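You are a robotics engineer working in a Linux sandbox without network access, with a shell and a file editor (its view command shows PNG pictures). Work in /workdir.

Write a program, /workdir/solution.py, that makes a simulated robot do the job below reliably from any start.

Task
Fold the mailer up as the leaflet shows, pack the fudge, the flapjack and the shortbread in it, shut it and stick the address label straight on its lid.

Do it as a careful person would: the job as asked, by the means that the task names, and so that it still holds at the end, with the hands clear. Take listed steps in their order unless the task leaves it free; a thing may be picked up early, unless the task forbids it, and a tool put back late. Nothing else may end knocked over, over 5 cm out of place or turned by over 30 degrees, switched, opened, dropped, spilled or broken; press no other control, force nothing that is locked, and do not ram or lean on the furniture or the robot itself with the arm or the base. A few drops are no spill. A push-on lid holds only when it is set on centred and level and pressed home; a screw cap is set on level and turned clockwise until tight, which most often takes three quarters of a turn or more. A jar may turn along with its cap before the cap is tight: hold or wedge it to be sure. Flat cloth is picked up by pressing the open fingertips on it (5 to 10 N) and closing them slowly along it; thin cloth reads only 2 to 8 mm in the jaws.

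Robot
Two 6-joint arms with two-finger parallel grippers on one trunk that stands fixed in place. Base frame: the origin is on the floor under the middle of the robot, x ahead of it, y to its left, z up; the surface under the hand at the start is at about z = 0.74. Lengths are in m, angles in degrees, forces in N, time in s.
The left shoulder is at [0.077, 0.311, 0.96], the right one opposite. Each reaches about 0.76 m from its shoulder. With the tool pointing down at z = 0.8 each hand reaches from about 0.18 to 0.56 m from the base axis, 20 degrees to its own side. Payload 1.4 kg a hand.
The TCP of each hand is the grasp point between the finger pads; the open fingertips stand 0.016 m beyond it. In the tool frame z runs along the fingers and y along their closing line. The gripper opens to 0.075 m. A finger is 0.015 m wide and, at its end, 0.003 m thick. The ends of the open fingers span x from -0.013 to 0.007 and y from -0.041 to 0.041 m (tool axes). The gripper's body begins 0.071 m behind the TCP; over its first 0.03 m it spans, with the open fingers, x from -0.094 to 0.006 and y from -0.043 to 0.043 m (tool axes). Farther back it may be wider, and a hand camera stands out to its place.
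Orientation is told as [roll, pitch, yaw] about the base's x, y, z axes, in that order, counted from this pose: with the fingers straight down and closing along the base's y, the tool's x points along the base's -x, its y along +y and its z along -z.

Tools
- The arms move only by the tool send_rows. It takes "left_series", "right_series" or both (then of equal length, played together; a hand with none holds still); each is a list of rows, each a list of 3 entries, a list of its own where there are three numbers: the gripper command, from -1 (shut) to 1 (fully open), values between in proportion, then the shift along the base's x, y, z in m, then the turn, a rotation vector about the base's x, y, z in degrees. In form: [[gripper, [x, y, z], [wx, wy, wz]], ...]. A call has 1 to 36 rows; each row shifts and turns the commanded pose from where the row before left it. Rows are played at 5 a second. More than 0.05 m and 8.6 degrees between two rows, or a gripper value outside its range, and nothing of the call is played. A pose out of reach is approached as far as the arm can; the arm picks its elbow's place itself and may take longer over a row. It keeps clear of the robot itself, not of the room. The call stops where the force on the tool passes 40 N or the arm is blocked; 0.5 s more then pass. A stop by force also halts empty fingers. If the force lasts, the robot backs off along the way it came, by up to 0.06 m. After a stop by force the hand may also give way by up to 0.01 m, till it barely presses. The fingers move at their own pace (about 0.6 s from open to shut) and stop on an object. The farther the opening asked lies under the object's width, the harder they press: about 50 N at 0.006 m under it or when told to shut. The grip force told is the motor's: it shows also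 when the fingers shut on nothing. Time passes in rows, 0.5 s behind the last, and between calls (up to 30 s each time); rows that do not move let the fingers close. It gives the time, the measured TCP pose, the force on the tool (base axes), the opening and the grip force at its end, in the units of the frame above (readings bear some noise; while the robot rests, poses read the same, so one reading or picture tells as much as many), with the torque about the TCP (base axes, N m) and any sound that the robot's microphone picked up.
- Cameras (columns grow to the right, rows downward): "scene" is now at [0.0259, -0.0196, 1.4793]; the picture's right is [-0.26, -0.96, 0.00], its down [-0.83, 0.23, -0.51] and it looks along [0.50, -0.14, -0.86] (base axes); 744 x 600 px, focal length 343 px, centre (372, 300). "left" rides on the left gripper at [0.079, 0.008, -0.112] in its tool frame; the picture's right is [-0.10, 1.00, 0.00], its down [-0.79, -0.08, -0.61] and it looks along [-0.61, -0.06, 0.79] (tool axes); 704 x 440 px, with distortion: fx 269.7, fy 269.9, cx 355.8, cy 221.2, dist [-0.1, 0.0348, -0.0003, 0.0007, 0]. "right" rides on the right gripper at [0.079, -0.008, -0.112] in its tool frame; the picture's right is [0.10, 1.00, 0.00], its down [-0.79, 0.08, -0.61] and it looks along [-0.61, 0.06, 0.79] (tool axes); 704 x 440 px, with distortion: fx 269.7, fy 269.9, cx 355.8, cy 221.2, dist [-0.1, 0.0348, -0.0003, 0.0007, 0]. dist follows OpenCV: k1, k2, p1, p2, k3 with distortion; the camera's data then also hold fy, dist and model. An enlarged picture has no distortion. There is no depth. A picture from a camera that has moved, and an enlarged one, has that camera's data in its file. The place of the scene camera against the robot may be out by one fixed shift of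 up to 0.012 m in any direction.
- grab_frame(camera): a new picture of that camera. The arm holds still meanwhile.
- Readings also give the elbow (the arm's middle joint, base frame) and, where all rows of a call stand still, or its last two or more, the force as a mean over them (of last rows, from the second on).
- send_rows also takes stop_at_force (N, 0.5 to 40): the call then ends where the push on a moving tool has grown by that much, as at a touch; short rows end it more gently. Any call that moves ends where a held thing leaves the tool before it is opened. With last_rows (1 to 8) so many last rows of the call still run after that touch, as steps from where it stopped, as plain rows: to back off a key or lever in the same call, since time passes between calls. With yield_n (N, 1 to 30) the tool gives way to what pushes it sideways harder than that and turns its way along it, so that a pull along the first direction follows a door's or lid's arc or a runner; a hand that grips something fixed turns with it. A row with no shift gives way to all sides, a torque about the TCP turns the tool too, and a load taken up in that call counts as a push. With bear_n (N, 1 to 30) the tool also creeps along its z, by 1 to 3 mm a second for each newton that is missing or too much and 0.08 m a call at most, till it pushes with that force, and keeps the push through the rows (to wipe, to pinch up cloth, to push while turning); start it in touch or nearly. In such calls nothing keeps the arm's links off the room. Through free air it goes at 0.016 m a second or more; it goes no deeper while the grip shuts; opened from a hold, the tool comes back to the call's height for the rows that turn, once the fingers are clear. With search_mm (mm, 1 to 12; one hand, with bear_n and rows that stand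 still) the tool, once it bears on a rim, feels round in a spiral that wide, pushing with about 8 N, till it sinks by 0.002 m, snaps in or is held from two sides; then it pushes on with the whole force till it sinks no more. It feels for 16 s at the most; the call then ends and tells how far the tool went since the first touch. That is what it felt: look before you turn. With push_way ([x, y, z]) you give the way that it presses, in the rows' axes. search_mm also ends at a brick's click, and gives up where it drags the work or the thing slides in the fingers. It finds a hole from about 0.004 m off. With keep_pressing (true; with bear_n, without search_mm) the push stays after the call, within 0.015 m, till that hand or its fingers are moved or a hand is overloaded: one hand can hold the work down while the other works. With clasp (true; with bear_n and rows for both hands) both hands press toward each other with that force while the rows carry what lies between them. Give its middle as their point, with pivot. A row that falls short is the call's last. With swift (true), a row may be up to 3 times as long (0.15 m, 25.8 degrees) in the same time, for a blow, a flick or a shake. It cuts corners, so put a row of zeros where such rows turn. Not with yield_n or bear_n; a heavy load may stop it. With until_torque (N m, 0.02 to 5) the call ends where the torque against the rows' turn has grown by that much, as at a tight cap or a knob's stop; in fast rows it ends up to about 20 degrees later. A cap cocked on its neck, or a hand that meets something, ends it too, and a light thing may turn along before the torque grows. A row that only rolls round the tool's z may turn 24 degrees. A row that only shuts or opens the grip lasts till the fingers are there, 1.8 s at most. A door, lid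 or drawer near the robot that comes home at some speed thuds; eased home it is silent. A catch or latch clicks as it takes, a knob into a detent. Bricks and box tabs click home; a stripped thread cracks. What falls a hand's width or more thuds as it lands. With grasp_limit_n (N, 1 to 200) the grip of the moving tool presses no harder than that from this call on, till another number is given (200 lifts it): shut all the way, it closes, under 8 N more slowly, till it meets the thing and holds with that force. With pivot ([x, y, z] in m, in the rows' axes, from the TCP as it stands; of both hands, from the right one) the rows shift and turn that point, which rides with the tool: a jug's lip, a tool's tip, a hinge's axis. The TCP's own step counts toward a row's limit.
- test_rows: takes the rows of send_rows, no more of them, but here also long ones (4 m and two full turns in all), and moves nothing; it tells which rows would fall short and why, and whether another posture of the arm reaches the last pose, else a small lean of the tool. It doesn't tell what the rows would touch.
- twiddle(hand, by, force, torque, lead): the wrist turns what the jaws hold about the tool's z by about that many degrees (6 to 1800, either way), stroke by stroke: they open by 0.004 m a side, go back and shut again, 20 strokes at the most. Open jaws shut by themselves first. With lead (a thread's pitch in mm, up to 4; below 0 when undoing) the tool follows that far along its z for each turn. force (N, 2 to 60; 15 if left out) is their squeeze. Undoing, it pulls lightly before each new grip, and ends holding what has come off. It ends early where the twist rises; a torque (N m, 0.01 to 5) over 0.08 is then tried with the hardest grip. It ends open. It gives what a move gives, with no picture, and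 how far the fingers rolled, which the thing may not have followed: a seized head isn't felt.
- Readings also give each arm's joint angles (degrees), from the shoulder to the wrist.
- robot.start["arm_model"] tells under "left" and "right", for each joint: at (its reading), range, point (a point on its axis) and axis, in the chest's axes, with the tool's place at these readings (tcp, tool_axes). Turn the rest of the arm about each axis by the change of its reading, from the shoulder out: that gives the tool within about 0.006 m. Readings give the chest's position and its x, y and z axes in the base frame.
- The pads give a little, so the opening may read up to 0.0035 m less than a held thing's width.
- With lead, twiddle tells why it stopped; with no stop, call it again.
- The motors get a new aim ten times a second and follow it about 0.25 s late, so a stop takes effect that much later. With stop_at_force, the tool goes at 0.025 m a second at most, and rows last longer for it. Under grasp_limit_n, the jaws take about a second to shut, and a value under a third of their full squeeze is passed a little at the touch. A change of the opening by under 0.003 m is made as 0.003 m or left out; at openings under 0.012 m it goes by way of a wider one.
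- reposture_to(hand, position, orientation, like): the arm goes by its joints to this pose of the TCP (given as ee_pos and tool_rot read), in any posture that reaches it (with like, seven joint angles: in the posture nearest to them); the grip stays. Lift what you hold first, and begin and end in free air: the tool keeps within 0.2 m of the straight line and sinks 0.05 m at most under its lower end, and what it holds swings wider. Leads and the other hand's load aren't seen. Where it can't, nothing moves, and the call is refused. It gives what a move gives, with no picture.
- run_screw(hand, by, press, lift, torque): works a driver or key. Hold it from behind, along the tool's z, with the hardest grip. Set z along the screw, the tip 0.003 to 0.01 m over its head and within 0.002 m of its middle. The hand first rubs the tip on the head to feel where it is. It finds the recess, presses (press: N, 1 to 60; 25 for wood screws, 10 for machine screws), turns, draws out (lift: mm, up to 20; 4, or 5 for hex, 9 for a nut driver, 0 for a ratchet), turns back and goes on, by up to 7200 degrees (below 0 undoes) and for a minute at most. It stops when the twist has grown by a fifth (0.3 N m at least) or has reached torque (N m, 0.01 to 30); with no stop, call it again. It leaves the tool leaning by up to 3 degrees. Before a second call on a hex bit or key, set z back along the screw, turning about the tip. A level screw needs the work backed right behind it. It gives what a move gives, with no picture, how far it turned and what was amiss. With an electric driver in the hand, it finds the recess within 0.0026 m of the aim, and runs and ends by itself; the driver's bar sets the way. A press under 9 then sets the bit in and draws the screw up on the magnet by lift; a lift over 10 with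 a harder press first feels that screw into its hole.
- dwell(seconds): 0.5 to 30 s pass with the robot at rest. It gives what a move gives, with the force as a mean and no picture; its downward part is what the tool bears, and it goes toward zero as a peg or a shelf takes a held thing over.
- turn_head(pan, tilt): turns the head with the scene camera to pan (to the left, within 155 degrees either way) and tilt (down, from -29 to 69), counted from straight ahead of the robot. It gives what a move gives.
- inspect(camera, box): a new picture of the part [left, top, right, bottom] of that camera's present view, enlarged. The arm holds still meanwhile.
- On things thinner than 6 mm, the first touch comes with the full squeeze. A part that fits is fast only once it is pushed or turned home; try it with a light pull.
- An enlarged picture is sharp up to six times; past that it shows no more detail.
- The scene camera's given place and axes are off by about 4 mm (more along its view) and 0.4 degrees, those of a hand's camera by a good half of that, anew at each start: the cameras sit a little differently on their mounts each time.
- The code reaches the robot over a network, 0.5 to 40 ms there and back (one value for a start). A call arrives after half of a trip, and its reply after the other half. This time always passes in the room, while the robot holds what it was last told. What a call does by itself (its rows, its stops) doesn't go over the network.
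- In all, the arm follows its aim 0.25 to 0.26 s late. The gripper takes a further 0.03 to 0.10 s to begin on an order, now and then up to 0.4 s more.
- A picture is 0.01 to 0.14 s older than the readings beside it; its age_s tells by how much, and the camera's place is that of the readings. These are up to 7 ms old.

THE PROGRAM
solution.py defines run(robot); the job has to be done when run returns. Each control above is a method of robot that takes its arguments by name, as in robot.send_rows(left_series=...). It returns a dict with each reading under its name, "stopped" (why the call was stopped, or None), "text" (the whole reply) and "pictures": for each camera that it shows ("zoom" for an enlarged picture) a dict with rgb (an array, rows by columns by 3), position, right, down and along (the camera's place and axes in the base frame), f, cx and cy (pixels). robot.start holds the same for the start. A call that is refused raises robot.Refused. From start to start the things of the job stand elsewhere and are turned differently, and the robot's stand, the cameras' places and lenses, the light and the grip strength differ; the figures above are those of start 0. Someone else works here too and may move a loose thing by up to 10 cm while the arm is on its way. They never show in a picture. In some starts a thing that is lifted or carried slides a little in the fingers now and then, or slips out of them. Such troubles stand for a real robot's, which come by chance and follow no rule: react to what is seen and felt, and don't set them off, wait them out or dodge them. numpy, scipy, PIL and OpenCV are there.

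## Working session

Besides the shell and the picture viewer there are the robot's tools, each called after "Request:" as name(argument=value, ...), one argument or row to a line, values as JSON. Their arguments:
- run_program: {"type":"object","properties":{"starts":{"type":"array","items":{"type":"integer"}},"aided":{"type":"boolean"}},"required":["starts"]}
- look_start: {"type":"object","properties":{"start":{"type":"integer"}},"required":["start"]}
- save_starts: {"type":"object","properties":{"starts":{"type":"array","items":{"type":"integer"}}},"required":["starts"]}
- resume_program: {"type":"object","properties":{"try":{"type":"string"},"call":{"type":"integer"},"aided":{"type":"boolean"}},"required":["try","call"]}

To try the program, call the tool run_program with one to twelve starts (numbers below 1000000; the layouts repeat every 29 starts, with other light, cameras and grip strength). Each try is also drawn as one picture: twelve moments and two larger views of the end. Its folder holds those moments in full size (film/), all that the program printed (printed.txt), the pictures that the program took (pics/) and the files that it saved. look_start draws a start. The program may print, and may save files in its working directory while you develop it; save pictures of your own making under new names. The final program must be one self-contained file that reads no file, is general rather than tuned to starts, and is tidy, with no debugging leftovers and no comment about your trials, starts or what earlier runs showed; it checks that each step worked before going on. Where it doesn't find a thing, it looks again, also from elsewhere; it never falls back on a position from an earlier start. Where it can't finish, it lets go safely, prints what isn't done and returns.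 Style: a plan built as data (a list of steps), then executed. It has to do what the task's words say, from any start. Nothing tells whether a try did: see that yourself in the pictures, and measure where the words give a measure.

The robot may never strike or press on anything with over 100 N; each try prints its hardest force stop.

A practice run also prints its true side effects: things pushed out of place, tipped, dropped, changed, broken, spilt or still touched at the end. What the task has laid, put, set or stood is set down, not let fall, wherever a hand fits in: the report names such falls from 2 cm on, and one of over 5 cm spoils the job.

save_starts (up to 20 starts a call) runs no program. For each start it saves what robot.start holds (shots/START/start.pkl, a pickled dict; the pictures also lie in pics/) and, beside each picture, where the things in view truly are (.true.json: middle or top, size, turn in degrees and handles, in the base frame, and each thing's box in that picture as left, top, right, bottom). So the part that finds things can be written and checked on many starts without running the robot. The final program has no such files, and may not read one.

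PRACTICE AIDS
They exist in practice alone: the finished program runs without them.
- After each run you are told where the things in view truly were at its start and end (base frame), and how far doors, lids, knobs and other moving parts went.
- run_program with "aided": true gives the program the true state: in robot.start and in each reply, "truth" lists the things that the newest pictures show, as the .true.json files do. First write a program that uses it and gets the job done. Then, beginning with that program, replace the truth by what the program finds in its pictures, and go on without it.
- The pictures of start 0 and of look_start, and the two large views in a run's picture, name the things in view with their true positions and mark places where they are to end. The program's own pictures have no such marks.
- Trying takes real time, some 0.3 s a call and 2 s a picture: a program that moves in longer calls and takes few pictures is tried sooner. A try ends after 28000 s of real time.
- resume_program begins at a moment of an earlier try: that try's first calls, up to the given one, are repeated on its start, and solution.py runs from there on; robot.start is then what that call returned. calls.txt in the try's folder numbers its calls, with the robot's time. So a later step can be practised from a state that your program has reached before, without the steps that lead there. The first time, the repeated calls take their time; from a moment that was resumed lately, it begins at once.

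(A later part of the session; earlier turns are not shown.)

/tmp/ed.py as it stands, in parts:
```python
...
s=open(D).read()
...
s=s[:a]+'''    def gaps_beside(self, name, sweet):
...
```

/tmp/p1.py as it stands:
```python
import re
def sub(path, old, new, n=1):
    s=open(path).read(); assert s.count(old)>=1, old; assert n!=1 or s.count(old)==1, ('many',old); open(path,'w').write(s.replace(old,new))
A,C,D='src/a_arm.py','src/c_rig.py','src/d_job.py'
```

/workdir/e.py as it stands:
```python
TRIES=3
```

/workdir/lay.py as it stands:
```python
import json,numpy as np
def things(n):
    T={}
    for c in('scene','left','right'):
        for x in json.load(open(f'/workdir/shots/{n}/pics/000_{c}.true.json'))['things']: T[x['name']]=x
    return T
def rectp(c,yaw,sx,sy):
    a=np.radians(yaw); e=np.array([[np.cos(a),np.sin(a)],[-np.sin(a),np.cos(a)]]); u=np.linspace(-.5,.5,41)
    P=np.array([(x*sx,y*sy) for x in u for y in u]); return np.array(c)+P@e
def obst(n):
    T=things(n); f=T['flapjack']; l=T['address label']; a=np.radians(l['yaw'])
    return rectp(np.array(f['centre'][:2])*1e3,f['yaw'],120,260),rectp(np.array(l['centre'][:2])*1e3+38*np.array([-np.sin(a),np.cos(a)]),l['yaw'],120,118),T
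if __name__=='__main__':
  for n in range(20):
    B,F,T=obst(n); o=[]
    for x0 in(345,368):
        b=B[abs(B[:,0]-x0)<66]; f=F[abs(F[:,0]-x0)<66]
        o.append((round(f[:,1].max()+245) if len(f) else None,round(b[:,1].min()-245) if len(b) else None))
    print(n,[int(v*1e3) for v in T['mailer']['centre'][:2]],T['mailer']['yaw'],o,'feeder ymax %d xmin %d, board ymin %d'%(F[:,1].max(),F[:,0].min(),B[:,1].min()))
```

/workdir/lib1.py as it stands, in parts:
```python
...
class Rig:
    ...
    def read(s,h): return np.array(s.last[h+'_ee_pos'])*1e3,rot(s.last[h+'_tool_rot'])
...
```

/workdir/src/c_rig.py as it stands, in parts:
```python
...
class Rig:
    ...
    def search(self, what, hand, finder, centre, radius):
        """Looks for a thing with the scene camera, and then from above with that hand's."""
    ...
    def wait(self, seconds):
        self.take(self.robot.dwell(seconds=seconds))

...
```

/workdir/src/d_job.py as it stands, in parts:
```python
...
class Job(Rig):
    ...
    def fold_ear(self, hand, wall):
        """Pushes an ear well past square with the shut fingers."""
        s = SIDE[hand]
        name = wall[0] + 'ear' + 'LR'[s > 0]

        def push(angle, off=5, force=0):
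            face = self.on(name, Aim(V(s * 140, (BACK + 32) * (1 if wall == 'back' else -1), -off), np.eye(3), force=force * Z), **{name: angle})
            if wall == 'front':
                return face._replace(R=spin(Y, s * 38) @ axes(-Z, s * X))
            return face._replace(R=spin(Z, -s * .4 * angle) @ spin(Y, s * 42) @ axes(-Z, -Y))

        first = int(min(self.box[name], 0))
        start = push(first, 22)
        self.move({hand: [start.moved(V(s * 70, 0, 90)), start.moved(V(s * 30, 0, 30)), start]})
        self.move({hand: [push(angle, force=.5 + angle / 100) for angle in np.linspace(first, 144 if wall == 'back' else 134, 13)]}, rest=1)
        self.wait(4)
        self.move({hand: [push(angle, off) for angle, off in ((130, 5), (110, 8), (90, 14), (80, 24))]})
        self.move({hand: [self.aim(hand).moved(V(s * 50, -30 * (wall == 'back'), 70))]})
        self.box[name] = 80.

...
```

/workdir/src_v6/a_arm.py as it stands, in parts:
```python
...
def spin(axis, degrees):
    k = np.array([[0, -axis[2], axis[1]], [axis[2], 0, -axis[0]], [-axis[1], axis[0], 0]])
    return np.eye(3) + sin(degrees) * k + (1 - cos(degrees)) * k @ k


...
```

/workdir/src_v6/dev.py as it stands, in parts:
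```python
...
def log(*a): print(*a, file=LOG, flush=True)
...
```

```bash
cd /workdir && cat > lw <<'EOF'
#!/usr/bin/env python3
"""lw RUN...: the roll of each side: top/inner/back angles, hand misses"""
import sys,glob,re
for a in sys.argv[1:]:
  for r in sorted(glob.glob(f'/workdir/runs/{a}*')):
    o=[];S='L';n=0;back='?'
    for l in open(r+'/log.txt',errors='ignore'):
        if 'saved 07' in l: S='R'; o.append('\n            ');n=0
        if 'saved 10' in l: break
        g=lambda k:(re.search(r' %s[=~](-?\d+)'%k,l) or [0,'?'])[1]
        if ' fit ' not in l and g('back')!='?': back=g('back')
        m=re.search(r'(roll_side|latch):(\d+) %s \[([^\]]*)\].*? w([\d.]+)'%S.lower(),l)
        if m and g('outer'+S)!='?' and int(g('outer'+S))>70 or m and m[1]=='latch':
            n+=1
            if n<=5: o.append('%s/%s b%s y%.0f z%.0f|'%(g('top'+S),g('inner'+S),back,*map(float,m[3].split()[1:])))
        if 'SOUND' in l: o.append('CLICK%d@%d'%(l.count('click'),n))
        if 'STOP' in l and n: o.append('stop')
        if '!! step' in l and n: o.append('FAIL'); break
    if o: print(r.split('/')[-1],' '.join(o))
EOF
chmod +x lw; ./lw 101 099 093 | cut -c1-160
```

```text
101_start10 63/46 b82 y-9 z-6| 67/73 b83 y-12 z-4| stop 70/92 b83 y-15 z-2| 69/111 b83 y-12 z-4| 69/111 b83 y-12 z-4| FAIL
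101_start11 91/18 b84 y-7 z-6| stop 95/41 b85 y-8 z-2| 99/58 b86 y-12 z-1| 69/111 b86 y-9 z-2| 69/111 b86 y-8 z-2| CLICK2@7 
             98/10 b89 y-9 z-7| 100/33 b89 y-9 z-2| stop 99/60 b89 y-11 z3| 78/102 b89 y-7 z0| 78/102 b89 y-6 z0| CLICK2@6
101_start15 83/26 b84 y-9 z-6| stop 92/50 b85 y-11 z-2| 98/61 b86 y-15 z-3| 69/111 b86 y-10 z-4| 69/111 b86 y-10 z-4| CLICK2@7 
             97/10 b88 y-9 z-6| stop 99/37 b88 y-9 z-1| 99/58 b88 y-14 z0| 72/108 b88 y-7 z-0| 72/108 b88 y-7 z-0| CLICK2@6
101_start16 94/11 b85 y-5 z-6| 98/37 b86 y-6 z-2| stop 98/61 b86 y-7 z3| 70/110 b86 y-6 z1| 70/110 b86 y-6 z1| CLICK2@7 
             99/11 b88 y-8 z-9| stop 99/38 b88 y-9 z-2| 99/60 b88 y-13 z0| 69/111 b88 y-10 z-1| 69/111 b88 y-9 z-1| CLICK2@6
101_start17 96/10 b86 y-7 z-5| stop 99/32 b86 y-8 z4| stop 99/59 b86 y-10 z4| 70/110 b86 y-6 z3| 70/110 b86 y-6 z2| CLICK2@7 
             98/10 b88 y-6 z-8| stop 99/30 b88 y-5 z4| 100/57 b88 y-10 z2| 78/102 b88 y-6 z2| 78/102 b88 y-6 z2| CLICK2@6
101_start19 93/13 b88 y-6 z-7| stop 98/37 b86 y-7 z3| stop 99/59 b86 y-12 z1| 70/110 b86 y-6 z1| 70/110 b86 y-6 z1| CLICK2@6 
             97/10 b89 y-7 z-5| 100/32 b89 y-8 z-0| stop 99/60 b89 y-9 z3| 78/103 b89 y-5 z2| 78/103 b89 y-5 z2| CLICK2@10
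101_start3 63/49 b82 y-8 z-6| stop 72/68 b83 y-10 z0| stop stop 81/80 b84 y-12 z-1| 70/110 b84 y-10 z-4| 70/110 b84 y-9 z-4| CLICK2@8 
             96/10 b88 y-8 z-6| stop 100/30 b88 y-7 z2| stop 99/59 b88 y-11 z2| 73/108 b88 y-5 z1| 73/107 b88 y-5 z1| CLICK2@6
101_start8 84/25 b84 y-8 z-5| stop 92/46 b85 y-10 z0| stop 99/58 b86 y-13 z1| 69/111 b86 y-9 z0| 69/111 b86 y-9 z0| CLICK2@7 
             96/11 b88 y-6 z-6| 100/29 b88 y-7 z2| 100/57 b88 y-10 z4| 73/107 b88 y-5 z1| 73/107 b88 y-5 z1| CLICK2@6
099_start15 88/22 b84 y-8 z-7| stop 93/46 b85 y-9 z-2| 99/61 b86 y-14 z-2| 70/110 b86 y-9 z-3| 70/110 b86 y-9 z-3| CLICK2@6 
             98/10 b89 y-9 z-6| stop 100/37 b89 y-10 z-2| stop 99/59 b89 y-14 z-0| 70/110 b89 y-7 z-1| 70/110 b89 y-7 z-1| CLICK2@6
099_start16 89/15 b84 y-6 z-3| stop 95/43 b85 y-7 z-2| 99/58 b86 y-10 z-2| 69/111 b86 y-6 z-2| 69/111 b86 y-6 z-2| CLICK2@16 
             99/12 b88 y-7 z-9| stop 99/35 b88 y-7 z1| stop 99/58 b88 y-12 z1| 71/110 b88 y-5 z0| 71/109 b88 y-5 z0| CLICK2@7
099_start17 92/11 b85 y-7 z-3| 96/34 b85 y-7 z1| stop 98/59 b86 y-8 z7| 76/104 b86 y-6 z0| 76/104 b86 y-6 z0| CLICK2@6 
             95/11 b89 y-6 z-6| 100/29 b89 y-8 z3| 100/54 b89 y-10 z7| 70/110 b89 y-6 z-1| 70/110 b89 y-6 z-1| CLICK2@7
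099_start18 69/38 b87 y-9 z-4| stop 77/60 b84 y-10 z0| stop 87/71 b84 y-14 z-1| 68/112 b84 y-8 z-2| 68/112 b84 y-8 z-2| CLICK2@7 
             93/11 b89 y-8 z-5| 100/31 b89 y-9 z-2| stop 99/56 b89 y-10 z3| 72/108 b89 y-5 z3| 72/108 b89 y-5 z3| CLICK2@14
093_start12 76/32 b83 y-8 z-5| 87/52 b84 y-12 z-4| stop 91/70 b85 y-14 z2| 72/108 b85 y-8 z0| 72/108 b85 y-8 z0| CLICK2@16 
             98/10 b88 y-10 z-7| stop 99/40 b88 y-10 z-5| 100/58 b88 y-14 z-1| 70/110 b88 y-9 z-2| 70/110 b88 y-9 z-2| CLICK2@6
093_start13 84/23 b84 y-9 z-4| stop 92/46 b85 y-11 z-1| 98/60 b86 y-15 z-3| 69/111 b86 y-8 z-3| 69/111 b86 y-8 z-3| CLICK2@6 
             97/10 b89 y-8 z-6| 100/32 b89 y-10 z-4| stop 99/58 b89 y-12 z1| 75/106 b89 y-6 z1| 75/106 b89 y-6 z1| CLICK2@6
093_start14 88/21 b84 y-7 z-7| stop 94/44 b85 y-10 z-1| stop 98/60 b86 y-15 z2| 71/110 b86 y-8 z0| 71/109 b86 y-9 z0| CLICK2@6 
             99/12 b88 y-7 z-5| 100/34 b88 y-9 z-1| stop 99/59 b88 y-11 z3| 71/109 b88 y-6 z2| 71/109 b88 y-6 z2| CLICK2@6
093_start4 78/33 b83 y-8 z-6| stop 89/49 b84 y-9 z2| stop 95/64 b85 y-13 z-1| 72/108 b86 y-8 z-2| 72/108 b86 y-8 z-2| CLICK2@7 
             96/10 b89 y-8 z-6| 100/32 b89 y-9 z-2| 100/57 b89 y-10 z2| 70/110 b89 y-5 z3| 70/110 b89 y-5 z3| CLICK2@6
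```

```bash
cd /workdir && awk '/^166 /,0' runs/101_start10/log.txt | grep -av "settle\|  zoom" | sed -E 's/LAB\([^)]*\)[^ ]* [^ ]* ?//; s/\]\[[^]]*\] F/] F/g; s/ t0//g; s/ +/ /g; s/(outer|top|inner|fear|bear|wing)R[=~]-?[0-9.]+ ?//g; s/outerL/oL/g; s/topL/tL/g; s/innerL/iL/g; s/stops so far: 1, the hardest at 40 N//' | cut -c1-170 | head -48
```

```text
166 293s latch:1281 l [ 2.9 -11.1 -10.4] F[ 0 1 18] w9.0/15 M(380 14 1|-90) fearL=90 oL=90 iL=115 tL=65 bearL=90 front=89 back=83
167 294s latch:1282 l [ 1.2 -10.3 -0.2] F[3 3 3] w9.0/15 M(380 14 1|-90) fearL=90 oL=90 iL=115 tL=65 bearL=90 front=89 back=83
168 295s latch:1285 l [ 5.4 -9.8 -5.3] F[-7 0 0] w26.5/3 M(381 11 1|-91) fearL=90 iL=105 oL=90 tL=59 bearL=90 front=89 back=83
!! step 6 roll in the left wall [('roll_side', 1260), ('latch', 1286)] Trouble('the tabs have not clicked into their slots')
169 STOP stopped in row 2 (left hand): the held thing left the tool; the comman
170 298s release_front:1080 r [ 1.4 -0.3 -2.4] F[-1 2 -1] w69.2/0 M(383 -9 1|-90) fearL=89 oL=89 iL=106 tL=59 front=82 bearL=90 back=83
171 299s release_front:1081 r [ 0.9 -0.2 -3.2] F[-1 0 -3] w69.2/0 M(383 -9 1|-90) fearL=89 oL=89 iL=106 tL=59 bearL=90 front=82 back=83
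172 300s withdraw:775 l [2.2 1.4 0.4] F[1 1 0] w42.1/0 M(383 -6 0|-90) fearL=89 oL=89 iL=99 tL=55 bearL=89 front=80 back=82
173 302s withdraw:775 l [-0.3 -3.5 -3.6] F[ 1 1 -3] w42.1/0 M(351 8 36|-92 t22) fearL=89 iL=95 oL=89 tL=51 front=79 bearL=89 back=81
174 304s withdraw:775 l [-1.4 0.3 -1.4] F[ 1 0 -3] w42.1/0 M(271 -4 62|-87 t77) front=60 fearL=81 back=77 iL=67 tL=35
175 305s withdraw:775 r [ 0. -0. -0.1] F[0 0 1] w75.0/0 M(272 -4 61|-87 t79) front=58 fearL=81 back=79 iL=67 tL=35
176 306s withdraw:775 r [ 0.4 0.6 -2.2] F[-1 1 -3] w75.0/0 M(272 -4 62|-87 t79) fearL=81 front=52 iL=67 tL=35 oL=52 
177 308s withdraw:775 r [-0.2 0.2 -2.9] F[ 1 -1 -2] w75.0/0 M(272 -4 62|-87 t79) fearL=81 front=52 iL=67 tL=35 oL=52 bearL=79
 fit (371.3 20.9|-87.0) front=56 back=85 fearL=80 bearL=85 oL=45 tL=45 iL=45 q0.25 
 fit (373.6 21.7|-87.0) back=86 fearL=80 bearL=85 oL=45 tL=45 iL=45 q0.16 front~1.9 
 fit (371.5 22.2|-86.7) front=16 back=85 fearL=80 bearL=86 oL=45 tL=45 iL=45 q0.23 front~1.5 
 fit (371.3 20.8|-87.0) front=55 back=85 fearL=80 bearL=85 oL=45 tL=45 iL=45 q0.25 
 fit (371.3 20.9|-86.9) front=56 back=85 fearL=80 bearL=85 oL=45 tL=45 iL=45 q0.25 
 fit (371.7 21.1|-86.9) front=65 back=85 fearL=80 bearL=85 oL=45 tL=45 iL=45 q0.22 front~1.7 
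 fit (371.3 20.9|-87.0) front=56 back=88 fearL=80 bearL=85 oL=45 tL=45 iL=45 q0.23 
 fit (363.2 20.8|-82.3) front=7 back=87 fearL=80 bearL=83 oL=45 tL=45 iL=45 q0.14 front~2.4 
 fit (371.5 23.9|-86.4) front=14 back=88 fearL=80 bearL=88 oL=45 tL=45 iL=45 q0.21 
 fit (371.3 23.0|-86.5) front=26 back=88 fearL=80 bearL=87 oL=45 tL=45 iL=45 q0.21 
 fit (371.2 20.9|-86.9) front=56 back=88 fearL=80 bearL=85 oL=45 tL=45 iL=45 q0.23 
 fit (372.5 22.7|-87.4) front=71 back=85 fearL=80 bearL=86 oL=45 tL=45 iL=45 q0.17 
 fit (371.3 20.8|-86.9) front=55 back=88 fearL=80 bearL=85 oL=45 tL=45 iL=45 q0.23 
 fit (361.5 21.7|-81.6) front=2 back=87 fearL=80 bearL=90 oL=45 tL=45 iL=45 q0.14 front~3.3 
 fit (371.5 23.9|-86.4) front=14 back=88 fearL=80 bearL=88 oL=45 tL=45 iL=45 q0.21 
 fit (371.3 23.2|-86.4) front=26 back=88 fearL=80 bearL=87 oL=45 tL=45 iL=45 q0.21 
 fit (371.2 20.9|-87.0) front=56 back=88 fearL=80 bearL=85 oL=45 tL=45 iL=45 q0.23 
 fit (372.4 23.3|-87.4) front=71 back=85 fearL=80 bearL=87 oL=45 tL=45 iL=45 q0.17 
 fit (371.3 20.8|-86.9) front=55 back=88 fearL=80 bearL=85 oL=45 tL=45 iL=45 q0.23 
 fit (360.0 21.5|-81.0) back=86 fearL=80 bearL=89 oL=45 tL=45 iL=45 q0.13 front~3.9 
 fit (371.5 23.9|-86.4) front=14 back=88 fearL=80 bearL=88 oL=45 tL=45 iL=45 q0.21 
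 fit (371.3 23.0|-86.4) front=26 back=88 fearL=80 bearL=87 oL=45 tL=45 iL=45 q0.21 
 fit (371.2 20.9|-87.0) front=56 back=88 fearL=80 bearL=85 oL=45 tL=45 iL=45 q0.23 
 fit (372.5 22.5|-87.5) front=71 back=85 fearL=80 bearL=86 oL=45 tL=45 iL=45 q0.17 
 fit (371.2 20.9|-86.9) front=56 back=88 fearL=80 bearL=85 oL=45 tL=45 iL=45 q0.23 
 fit (351.9 20.2|-79.5) front=2 back=85 fearL=80 bearL=84 oL=45 tL=45 iL=45 q0.13 front~4.1 
 fit (371.5 23.8|-86.3) front=14 back=88 fearL=80 bearL=88 oL=45 tL=45 iL=45 q0.21 
 fit (371.3 23.1|-86.4) front=26 back=88 fearL=80 bearL=87 oL=45 tL=45 iL=45 q0.21 
 fit (371.2 21.0|-86.9) front=56 back=88 fearL=80 bearL=85 oL=45 tL=45 iL=45 q0.23 
 fit (373.5 24.4|-87.1) front=71 back=89 fearL=80 bearL=88 oL=45 tL=45 iL=45 q0.15 front~1.9 
 fit (371.2 21.2|-87.0) front=55 back=84 fearL=80 bearL=85 oL=45 tL=45 iL=45 q0.25 
 fit (371.2 21.0|-87.0) front=55 back=85 lid=5 fearL=80 bearL=85 oL=45 tL=45 iL=45 q0.26 
 fit (371.2 21.0|-87.0) front=55 back=85 lid=5 fearL=80 bearL=85 oL=45 tL=45 iL=45 q0.26 
 fit (371.2 21.1|-87.0) front=55 back=85 lid=5 fearL=80 bearL=85 oL=45 tL=45 iL=45 q0.25 
 fit (371.2 21.0|-87.0) front=55 back=85 lid=5 fearL=80 bearL=85 oL=45 tL=45 iL=45 q0.26 
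```

```bash
cd /workdir && python3 - <<'EOF'
exec(open('/tmp/p1.py').read())
sub(D,"np.linspace(first, 144 if wall == 'back' else 134, 13)]}, rest=1)\n        self.wait(4)","np.linspace(first, 164 if wall == 'back' else 134, 14)]}, rest=1)\n        self.wait(8 if wall == 'back' else 4)")
sub(D,"spin(Z, -s * .4 * angle) @","spin(Z, -s * .4 * min(angle, 150)) @")
EOF
printf 'TRIES=1\nLAST=7\n' > e.py; ./mk; python3 mock.py 10 5 | cut -c1-300; ./mk 101_start10 04
```

```text
10 203s ('right', 40, 0) -7; NUDGE[12. 40.] room16; ('right', 40, 10) 8; grip('right', 70, 13, 25); 02 y-4; 04 y0; 05 y-0
5 194s ('right', -40, 0) 10; grip('right', 70, 13, 25); 02 y-140; 04 y-140; 05 y-140
     set_back:1164 l sweets=-5
resume 101_start10 107
```

Request:
resume_program(
  try="101_start10",
  call=107,
  aided=true,
)

```text
start 10: the program ran to its end; ended at 294 s after 55 calls; force stops 0; side effects: bakes box front is still touched; picture: runs/102_start10/film.png
truly, at the start (base frame, m): mailer middle [0.353, 0.026, 0.741], turned -94.0 degrees; fudge middle [0.323, 0.333, 0.756], turned -92.0 degrees; mailer inside top [0.357, 0.026, 0.743], turned -94.0 degrees; flapjack middle [0.41, 0.334, 0.756], turned -89.0 degrees; shortbread middle [0.497, 0.336, 0.756], turned -86.0 degrees; address label middle [0.333, -0.325, 0.815], turned -107.0 degrees; mailer front wall middle [0.258, 0.032, 0.741], turned to 0.0 degrees (shut 90.0, open 0.0); mailer right front ear middle [0.25, -0.09, 0.741], turned to -0.0 degrees (shut 90.0, open 0.0); mailer right outer wall middle [0.344, -0.107, 0.741], turned to 0.0 degrees (shut 90.0, open 0.0); mailer right wall top middle [0.341, -0.145, 0.741], turned to 0.0 degrees (shut 90.0, open 0.0); mailer left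 front ear middle [0.267, 0.155, 0.741], turned to -0.0 degrees (shut 90.0, open 0.0); mailer back wall middle [0.449, 0.019, 0.741], turned to -0.0 degrees (shut 90.0, open 0.0); mailer right inner wall middle [0.339, -0.182, 0.741], turned to 0.0 degrees (shut 90.0, open 0.0); mailer right back ear middle [0.439, -0.103, 0.741], turned to 0.0 degrees (shut 90.0, open 0.0); orange t-shirt middle [0.321, 0.561, 0.751], its own corners (two of the hem, then the upper outer ends) [[0.44, 0.585, 0.753], [0.438, 0.52, 0.749], [0.352, 0.491, 0.749], [0.353, 0.634, 0.751]], the middle of its top edge [0.446, 0.564, 0.748], 27% lying open; mailer left outer wall middle [0.362, 0.159, 0.741], turned to 0.0 degrees (shut 90.0, open 0.0)
truly, at the end (base frame, m): mailer middle [0.378, 0.013, 0.742], turned -91.0 degrees; fudge middle [0.323, 0.333, 0.756], turned -92.0 degrees; mailer inside top [0.382, 0.013, 0.743], turned -91.0 degrees; flapjack middle [0.41, 0.334, 0.756], turned -89.0 degrees; shortbread middle [0.497, 0.336, 0.756], turned -86.0 degrees; address label middle [0.333, -0.325, 0.815], turned -107.0 degrees; mailer right front ear middle [0.315, -0.109, 0.775], turned to 0.8 degrees (shut 90.0, open 0.0); mailer front wall middle [0.316, 0.014, 0.776], turned to 89.3 degrees (shut 90.0, open 0.0); mailer right outer wall middle [0.376, -0.12, 0.742], turned to 0.4 degrees (shut 90.0, open 0.0); mailer right wall top middle [0.376, -0.158, 0.742], turned to 1.1 degrees (shut 90.0, open 0.0); mailer right back ear middle [0.447, -0.109, 0.774], turned to -16.8 degrees (shut 90.0, open 0.0); mailer right inner wall middle [0.375, -0.195, 0.743], turned to 0.3 degrees (shut 90.0, open 0.0); mailer back wall middle [0.44, 0.012, 0.776], turned to 87.8 degrees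 (shut 90.0, open 0.0); mailer right lid wing middle [0.444, -0.101, 0.871], turned to 0.1 degrees (shut 90.0, open 0.0); mailer left front ear middle [0.344, 0.108, 0.775], turned to 89.6 degrees (shut 90.0, open 0.0); mailer lid middle [0.446, 0.012, 0.87], turned to -1.4 degrees (shut 90.0, open 0.0)
truly, parts that move: mailer front wall turns from 90 (shut) to 0 (open) degrees: 0 at the start, -36.5 to 91.6 on the way, 89.3 at the end; mailer right front ear turns from 90 (shut) to 0 (open) degrees: -0 at the start, -0 to 0.8 on the way, 0.8 at the end; mailer right outer wall turns from 90 (shut) to 0 (open) degrees: 0 at the start, -1.8 to 2.4 on the way, 0.4 at the end; mailer right wall top turns from 90 (shut) to 0 (open) degrees: 0 at the start, -0.1 to 3.6 on the way, 1.1 at the end; mailer left front ear turns from 90 (shut) to 0 (open) degrees: -0 at the start, -0 to 142.6 on the way, 89.6 at the end; mailer back wall turns from 90 (shut) to 0 (open) degrees: -0 at the start, -0.1 to 150.5 on the way, 87.8 at the end; mailer right inner wall turns from 90 (shut) to 0 (open) degrees: 0 at the start, -0.1 to 0.3 on the way, 0.3 at the end; mailer right back ear turns from 90 (shut) to 0 (open) degrees: 0 at the start, -19.9 to 0.3 on the way, -16.8 at the end
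```

```bash
cd /workdir && cat > le <<'EOF'
#!/bin/bash
# le RUN: ears and roll, angles only
grep -a "fold_ear\|draw_back\|roll_side\|^[0-9]* wait\|SOUND\|!!\|saved" /workdir/runs/$1*/log.txt | python3 -c "
import sys,re
for l in sys.stdin:
    print(re.sub(r'^\d+ (\d+s )?','',l).split()[0][:14],*re.findall(r'(?:bear|top)[LR]=-?\d+|back[=~]\d+',l),end=' | ')
"; echo
EOF
chmod +x le; ./le 102; ./lw 102
```

```text
fold_ear:1203 bearL=-12 bearR=-20 | fold_ear:1204 bearL=153 back=76 | wait bearL=153 back=76 | fold_ear:1206 bearL=90 | fold_ear:1207 bearL=90 | draw_back_up:1 bearL=90 back=76 | draw_back_up:1 bearL=90 back=76 | draw_back_up:1 bearL=89 back=92 | draw_back_up:1 bearL=90 back=86 | fold_ear:1203 bearL=90 bearR=-17 | fold_ear:1204 bearL=90 back=86 | wait bearL=90 back=86 | fold_ear:1206 bearL=90 | fold_ear:1207 bearL=90 | == bearR=-17 back=86 | roll_side:1250 topR=4 bearR=-17 back=86 | roll_side:1251 topR=4 bearR=-17 | roll_side:1252 topL=9 bearR=-17 | roll_side:1257 topL=94 bearL=90 back=85 | roll_side:1258 topL=98 bearL=90 back=86 | roll_side:1259 topL=98 bearL=90 back=86 | SOUND | roll_side:1263 topL=81 bearL=90 back=88 | == topL=81 bearL=90 | == bearR=-17 back=88 | 
102_start10 94/12 b85 y-10 z-6| 98/36 b86 y-15 z-2| stop 98/62 b86 y-17 z1| 68/112 b86 y-10 z-2| 68/112 b86 y-10 z-2| CLICK2@15 
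            
```

```bash
cd /workdir; echo "TRIES=3" > e.py; ./mk; wc -l src/*.py; cat src/c_rig.py
```

```text
  210 src/a_arm.py
  339 src/b_vis.py
  340 src/c_rig.py
  856 src/d_job.py
  110 src/dev.py
 1855 total
class Frame:
    """The frame of a panel of the mailer: as the mailer's own while all lies flat, and folded along with the panel."""

    def __init__(self, box, panel='base'):
        self.R, middle = (each[NAMES.index(panel)] for each in place_panels(box))
        self.origin = middle - self.R[:, 2] * CARD / 2

    def out(self, aim):
        return aim._replace(point=self.origin + self.R @ aim.point, R=self.R @ aim.R, force=self.R @ aim.force)

    def into(self, aim):
        return aim._replace(point=(aim.point - self.origin) @ self.R, R=self.R.T @ aim.R, force=aim.force @ self.R)


def frame_at(x, y, yaw=-90):
    return Frame(dict(FLAT, x=x, y=y, yaw=yaw))


def ramp(a, b):
    """The rows over which a push is built up, so that the hand touches gently."""
    return (min(norm(b.force), 9) - norm(a.force)) / 2.3


def clearance(points, blocks):
    """How near these points, with z counted from the table, come to those blocks."""
    least = np.inf
    for middle, way, size in blocks:
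        beside = abs((points - middle) @ np.c_[way, cross(Z, way)]) - size[:2] / 2
        least = min(least, np.maximum(beside.max(1), points[:, 2] - size[2]).min())
    return least


ROOM = frame_at(0, 0)
Block = namedtuple('Block', 'middle way size')      # a thing that stands on the table; its size along its way, across it and up
# Hand poses for calibration: distance ahead, distance aside, height, lean aside, lean ahead, roll.
LOOKOUTS = ((410, 110, 145, 40, 10, 235), (340, 155, 125, 35, -20, 215), (420, 130, 130, -10, -10, 190),
            (385, 185, 130, 40, 10, 100), (310, 150, 145, 10, -25, 65))


class Rig:
    """Moves the hands and keeps track of the mailer."""

    def __init__(self, robot):
        self.robot = robot
        self.arm = {hand: Arm(hand, robot.start) for hand in SIDE}
        self.box, self.overview, self.scene_shift = None, None, np.zeros(6)
        self.grips, self.blocks, self.rolled, self.clicks = {}, [], [], 0

    @property
    def frame(self):
        return Frame(dict(self.box, z=0, roll=0, pitch=0))

    def on(self, panel, aim, **changes):
        """An aim at the flat blank, carried along with that panel."""
        return self.frame.into(Frame(dict(self.box, **changes), panel).out(aim))

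    def aim(self, hand):
        return self.frame.into(self.arm[hand].aim)

    def now(self, hand, at=None):
        return self.frame.into(self.arm[hand].now(at))

    def ease(self, hand, aims, frame=None):
        frame = frame or self.frame
        return min(self.arm[hand].ease(frame.out(aim)) for aim in aims)

    def outline(self):
        """Points on the mailer's edges, in its own frame."""
        Rs, ts = place_panels(dict(self.box, x=0, y=0, yaw=0))
        return (np.einsum('nij,nj->ni', Rs[EDGE_PANEL], EDGE_POINT) + ts[EDGE_PANEL] - TABLE * Z)[::2]

    def room(self, points, x, y, yaw=-90):
        """How near these points of the mailer's frame come to the other things, with the mailer at that place."""
        return clearance(points @ spin(Z, yaw).T + V(x, y, 0), self.blocks)

    def lane(self, x, wish, points=()):
        """The y near the wished one that leaves room for the mailer and for those points of its frame."""
        points = np.array([*self.outline(), *points])
        return float(min(range(-144, 164, 4), key=lambda y: 12 * max(0, 16 - self.room(points, x, y)) + abs(y - wish)))

    def waypoint(self, start, end):
        """A place (x, y, yaw) between two others by which the mailer best passes the other things."""
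        points = self.outline()

        def cost(via):
            places = [a + u * (b - a) for a, b in ((start, via), (via, end)) for u in (.33, .67, 1)]
            return sum(max(0, 8 - self.room(points, *place)) ** 2 for place in places) + norm(via - (start + end) / 2)

        vias = [start + (end - start) * V(.5, .5, turned) + V(ahead, aside, 0)
                for ahead in (0, -25, 25) for aside in (0, -20, 20, -45, 45) for turned in (.5, .15, .85)]
        return min((via for via in vias if via[0] >= min(start[0], end[0], 320)), key=cost)

    def take(self, reply):
        for arm in self.arm.values():
            arm.take(reply)
        self.clicks += str(reply.get('heard')).count('click')
        return reply

    def move(self, paths, frame=None, step=35, turn=7, rest=0, **options):
        """Leads each hand through its aims, both in time with each other; step and turn are the most for one row."""
        frame = frame or self.frame
        aims = {hand: [self.arm[hand].aim] for hand in paths}
        for k in range(max(map(len, paths.values()))):
            legs = {hand: (aims[hand][-1], frame.out(path[min(k, len(path) - 1)])) for hand, path in paths.items()}
            count = int(np.ceil(max(max(norm(b.point - a.about(b.at).point) / step, norm(wof(b.R @ a.R.T)) / turn, ramp(a, b), .1) for a, b in legs.values())))
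            for hand, (a, b) in legs.items():
                aims[hand] += [self.arm[hand].between(a, b, (j + 1) / count) for j in range(count)]
        queue = [dict(zip(aims, now)) for now in zip(*aims.values())][1:]
        queue += queue[-1:] * rest
        while queue:
            rows, done = self.rows(queue)
            reply = self.take(self.robot.send_rows(**{hand + '_series': [row[hand] for row in rows] for hand in queue[0]}, **options))
            stop = reply['stopped'] or ('out of reach' in reply['text'] and 'out of reach')
            if stop:
                row = re.search(r'row (\d+)', reply['text'])
                done = done[:int(row.group(1)) if row else 1]
            for hand, arm in self.arm.items():
                arm.aim = queue[done[-1]].get(hand, arm.aim)
                if stop:
                    arm.rebase()
                elif hand in queue[0]:
                    arm.told = arm.order(arm.aim)
            queue = queue[done[-1] + 1:]
            short = re.findall(r'short by ([\d.]+) m and ([\d.]+) deg', reply['text'])
            slight = stop == 'out of reach' and short and (np.array(short, float) < (.008, 7)).all()
            if stop and not slight and 'left the tool' not in stop:
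                for arm in self.arm.values():
                    arm.relax()
                raise Trouble('the arm was stopped: ' + stop)
        if any(not self.arm[hand].aim.width and not 1 < self.arm[hand].width < 6 for hand in self.grips):
            raise Trouble('the mailer is not in the jaws')

    def rows(self, queue):
        """The rows of one call that lead through the first aims of the queue, and the aim that each row leads to."""
        told, rows, done = {hand: self.arm[hand].told for hand in queue[0]}, [], []
        for k, aims in enumerate(queue):
            goal = {hand: self.arm[hand].order(aim) for hand, aim in aims.items()}
            steps = {hand: (goal[hand][0] - told[hand][0], wof(goal[hand][1] @ told[hand][1].T)) for hand in aims}
            parts = int(max(max(norm(shift) / 49, norm(swing) / 8.5) for shift, swing in steps.values())) + 1
            if len(rows) + parts > 36:
                break
            rows += [{hand: [float(np.clip(aims[hand].width / OPEN * 2 - 1, -1, 1)), (shift / parts / 1e3).tolist(), (swing / parts).tolist()]
                      for hand, (shift, swing) in steps.items()}] * parts
            done += [k] * parts
            told = goal
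        return rows, done

    def settle(self, *hands, within=1.5):
        """Takes out what the hands hang short of their aims."""
        for _ in range(3):
            off = [hand for hand in hands if norm(self.arm[hand].miss() * V(1, 1, 1, 2, 2, 2)) > within]
            if not off:
                return
            for hand in off:
                self.arm[hand].retrim()
            self.move({hand: [ROOM.into(self.arm[hand].aim)] for hand in off}, ROOM, rest=1)

    def forget_trim(self, *hands):
        for hand in hands:
            self.arm[hand].trim = np.zeros(6)

    def insist(self, hand, way, within=3, most=8, slacken=True):
        """Pushes harder, or less hard, along that way till the hand is level with its aim."""
        extra = 0
        for _ in range(4):
            short = (self.aim(hand).point - self.now(hand).point) @ way
            more = np.clip(extra + short * (.25 + .25 * way[2] ** 2), -most * slacken, most) - extra
            if abs(short) < within or abs(more) < .3:
                break
            extra, aims = extra + more, {each: [self.aim(each)] for each in SIDE}
            try:
                self.move({hand: [self.aim(hand)._replace(force=self.aim(hand).force + more * way)]}, rest=1)
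            except Trouble:
                return self.move(aims, rest=1)

    def check_card(self, what, *hands):
        """Makes sure that these hands have shut on card, and hard. Jaws that have stalled on it squeeze once a force is named."""
        weak = [hand for hand in hands if self.arm[hand].squeeze < 25]
        for limit in (20, 200) if weak else ():
            self.move({hand: [self.aim(hand)] for hand in weak}, rest=2, grasp_limit_n=limit)
        if not all(1 < self.arm[hand].width < 5 and self.arm[hand].squeeze > 25 for hand in hands):
            raise Trouble(f'{what} is not firmly in the jaws')

    def attach(self, hand, panel):
        """Notes where the jaws have shut on an upright panel, and that the panel now lies between them."""
        held = Frame(self.box, panel)
        normal, now = held.R[:, 2] * V(1, 1, 0), self.arm[hand].now()
        self.shift(normal * (held.into(now).point[2] - CARD / 2) / (normal @ normal) @ self.frame.R)
        self.grips[hand] = panel, Frame(self.box, panel).into(now._replace(R=self.arm[hand].aim.R))

    def carry(self, hand, **changes):
        return self.on(*self.grips[hand], **changes)

    def shift(self, by):
        self.box['x'], self.box['y'] = (self.frame.origin + self.frame.R @ by)[:2]

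    def park(self, *hands):
        hands = hands or SIDE
        self.forget_trim(*hands)
        self.move({hand: [Aim(V(SIDE[hand] * 360, 290, 210), axes(-Z, V(SIDE[hand], -1, 0)))] for hand in hands}, ROOM)
        for hand in hands:
            if self.arm[hand].adrift:
                self.anchor(hand)

    def anchor(self, hand):
        """Tells the motors their pose outright, which clears what stops have added to the shifts."""
        arm, (p, R) = self.arm[hand], self.arm[hand].told
        turn = Rotation.from_matrix(R @ UPRIGHT).as_euler('xyz', degrees=True)
        with suppress(self.robot.Refused):
            self.take(self.robot.reposture_to(hand=hand, position=(p / 1e3).tolist(), orientation=turn.tolist(), like=arm.joints))
            arm.adrift = False

    def stand_aside(self, *hands):
        self.forget_trim(*hands)
        self.move({hand: [Aim(V(SIDE[hand] * 500, 210, 230), axes(-Z, V(SIDE[hand], -1, 0)))] for hand in hands}, ROOM)

    def withdraw(self):
        """Lets go, and takes the hands out of the work along their fingers."""
        self.grips.clear()
        for hand, arm in self.arm.items():
            arm.relax()
            free = ROOM.into(arm.aim)._replace(width=max(arm.aim.width, min(arm.width + 16, OPEN)))
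            out = free.moved(-70 * free.R[:, 2])
            for path in ([free] * 4, [out], [out.moved((210 - out.point[2]) * Z)]) * int(free.point[2] < 190):
                try:
                    self.move({hand: path}, ROOM, step=20)
                except Trouble:
                    with suppress(Trouble):
                        self.move({hand: [ROOM.into(arm.aim).moved(V(0, 20 * np.sign(450 - arm.aim.point[0]), 20))]}, ROOM)
        for hand in SIDE:
            with suppress(Trouble):
                self.park(hand)

    # ------------------------------------------------------------ looking
    def scene(self):
        self.overview = self.robot.grab_frame(camera='scene')['pictures']['scene']
        view = View(self.overview)
        view.move(self.scene_shift)
        return view

    def zoom(self, centre, radius):
        """An enlarged scene picture round that place of the base frame."""
        wide = View(self.overview)
        u, v = wide.project(centre)
        half = min(wide.f[0] * radius / ((centre - wide.eye) @ wide.R[2]), 290)
        u, v = np.clip(u, half * 1.24, wide.rgb.shape[1] - half * 1.24), np.clip(v, half, wide.rgb.shape[0] - half)
        view = View(self.robot.inspect(camera='scene', box=[int(u - half * 1.24), int(v - half), int(u + half * 1.24), int(v + half)])['pictures']['zoom'])
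        view.move(self.scene_shift)
        return view

    def hand_view(self, hand, corrected=True):
        view, arm = View(self.robot.grab_frame(camera=hand)['pictures'][hand]), self.arm[hand]
        if corrected:
            (p, R), now = arm.read, arm.now(np.zeros(3))
            view.eye = now.point + now.R @ ((view.eye - p) @ R + arm.mount[:3])
            view.R = view.R @ R @ Rw(arm.mount[3:]).T @ now.R.T
        return view

    def find_blank(self, **slack):
        box = {**FLAT, **(self.box or {}), **search_blank(self.scene())}
        view = self.zoom(Frame(box).out(Aim(V(0, 80, 0), np.eye(3))).point, 290)
        box, shift, share, _ = fit(view, box, dict(x=20, y=20, yaw=4, **slack), (12, 8, 5, 3, 1.5, 1.2))
        if share < .45:
            raise Trouble('the flat mailer is not to be seen')
        self.box, self.scene_shift = box, self.scene_shift + shift
        return share

    def look(self, guesses=({},), **slack):
        """Brings the mailer's place and the named angles up to date from the scene camera, by the guess that fits best."""
        def best(places):
            view = self.zoom(Frame(places[0]).out(Aim(V(0, 40, 70), np.eye(3))).point, 250)
            return ranked(view, [dict(place, **guess) for place in places for guess in guesses], {'x': 10, 'y': 10, 'yaw': 3, **slack}, (12, 8, 5, 3, 1.5, 1.2))[0]

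        box, share = best([self.box])
        if share < .52 and not self.grips:
            moved, better = best(self.places_round(dict(self.box, **guesses[0])))
            box, share = (moved, better) if better > share + .06 else (box, share)
        self.box = box
        return share

    def places_round(self, box):
        """The likeliest places of the mailer all round the one where it was."""
        view = self.zoom(self.frame.origin + self.frame.R @ V(0, 40, 70), 330)
        places = [dict(box, x=box['x'] + ahead, y=box['y'] + aside, yaw=box['yaw'] + turn)
                  for ahead in range(-105, 106, 35) for aside in range(-105, 106, 35) for turn in (-14, 0, 14)]
        return [place for place, _ in ranked(view, places, dict(x=25, y=25, yaw=8), (16, 10, 6, 3))[:4]]

    def look_down(self, hand, guesses=({},), **slack):
        """As look, but with the hand's camera, if that sees enough."""
        box, share = ranked(self.hand_view(hand), [dict(self.box, **guess) for guess in guesses], {'x': 6, 'y': 6, 'yaw': 2, **slack}, (16, 10, 6, 3, 1.5, 1.2))[0]
        if share > .38:
            self.box = box

    def search(self, what, hand, finder, centre, radius):
        """Looks for a thing with the scene camera, and then from above with that hand's."""
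        found = finder(self.scene(), centre, radius)
        found = found and finder(self.zoom(found.middle, 130), found.middle, 110)
        for ahead, aside in ((0, 0), (-90, 60), (40, -110)):
            if not found:
                self.move({hand: [Aim(V(-centre[1] + SIDE[hand] * aside, 400 + ahead, 200), spin(X, 10) @ axes(-Z, -Y), OPEN)]}, ROOM, rest=1)
                found = finder(self.hand_view(hand), centre, radius)
        if not found:
            raise Trouble(f'the {what} is not to be seen')
        return found

    def wait(self, seconds):
        self.take(self.robot.dwell(seconds=seconds))

    def calibrate(self):
        """Learns each joint's reading error, and where the cameras sit, from hand pictures of the flat mailer."""
        weights, lines, values = V(1, 1, 1, 5, 5, 5), [], []
        centre = V(self.box['x'], self.box['y'], TABLE)
        for ahead, aside, height, lean, pitch, roll in LOOKOUTS:
            self.move({hand: [Aim(V(s * aside - .7 * self.box['y'], ahead, height),
                                  spin(Y, s * lean) @ spin(X, -pitch) @ axes(-Z, V(s * sin(roll), cos(roll), 0)), at=np.zeros(3))]
                       for hand, s in SIDE.items()}, ROOM, rest=1)
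            for k, hand in enumerate(SIDE):
                view, (p, R) = self.hand_view(hand, False), self.arm[hand].read
                _, shift, share, doubt = fit(view, self.box, dict(ex=10, ey=10, ez=8, wx=4, wy=4, wz=4), (24, 16, 10, 10, 6, 6, 3, 3, 1.5, 1.2))
                if share > .42 and max(doubt.values()) < 2.5:
                    line = np.zeros((6, 27))
                    line[:, 12 * k:12 * k + 12] = np.c_[jacobian(hand, p, R, view.eye), np.kron(np.eye(2), R)]
                    line[:, 24:] = -np.c_[np.r_[X, 0, 0, 0], np.r_[Y, 0, 0, 0], np.r_[cross(Z, view.eye - centre) * np.pi / 180, Z]]
                    lines.append(line * weights[:, None])
                    values.append(shift * weights)
        A, b = np.array(lines), np.array(values)
        spread = np.r_[np.tile([.6, .6, .6, 3, 3, 3, 2.5, 2.5, 2.5, .25, .25, .25], 2), 10, 10, .4]
        if min(A[:, 0, 0].astype(bool).sum(), A[:, 0, 12].astype(bool).sum()) < 4:
            raise Trouble('the hand cameras did not see the mailer')
        x = np.linalg.solve(np.einsum('nij,nik->jk', A, A) + np.diag(spread ** -2.), np.einsum('nij,ni->j', A, b))
        if np.sqrt(np.mean((A @ x - b) ** 2)) > 1.6:
            raise Trouble('the hand pictures do not agree')
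        for k, arm in enumerate(self.arm.values()):
            arm.offsets, arm.mount = x[12 * k:12 * k + 6], x[12 * k + 6:12 * k + 12]
            arm.aim = arm.now()
        eye = View(self.overview).eye + self.scene_shift[:3]
        self.scene_shift += np.r_[V(*x[24:26], 0) + cross(Z, eye - centre) * np.radians(x[26]), 0, 0, x[26]]
        self.box.update(x=self.box['x'] + x[24], y=self.box['y'] + x[25], yaw=self.box['yaw'] + x[26])
```

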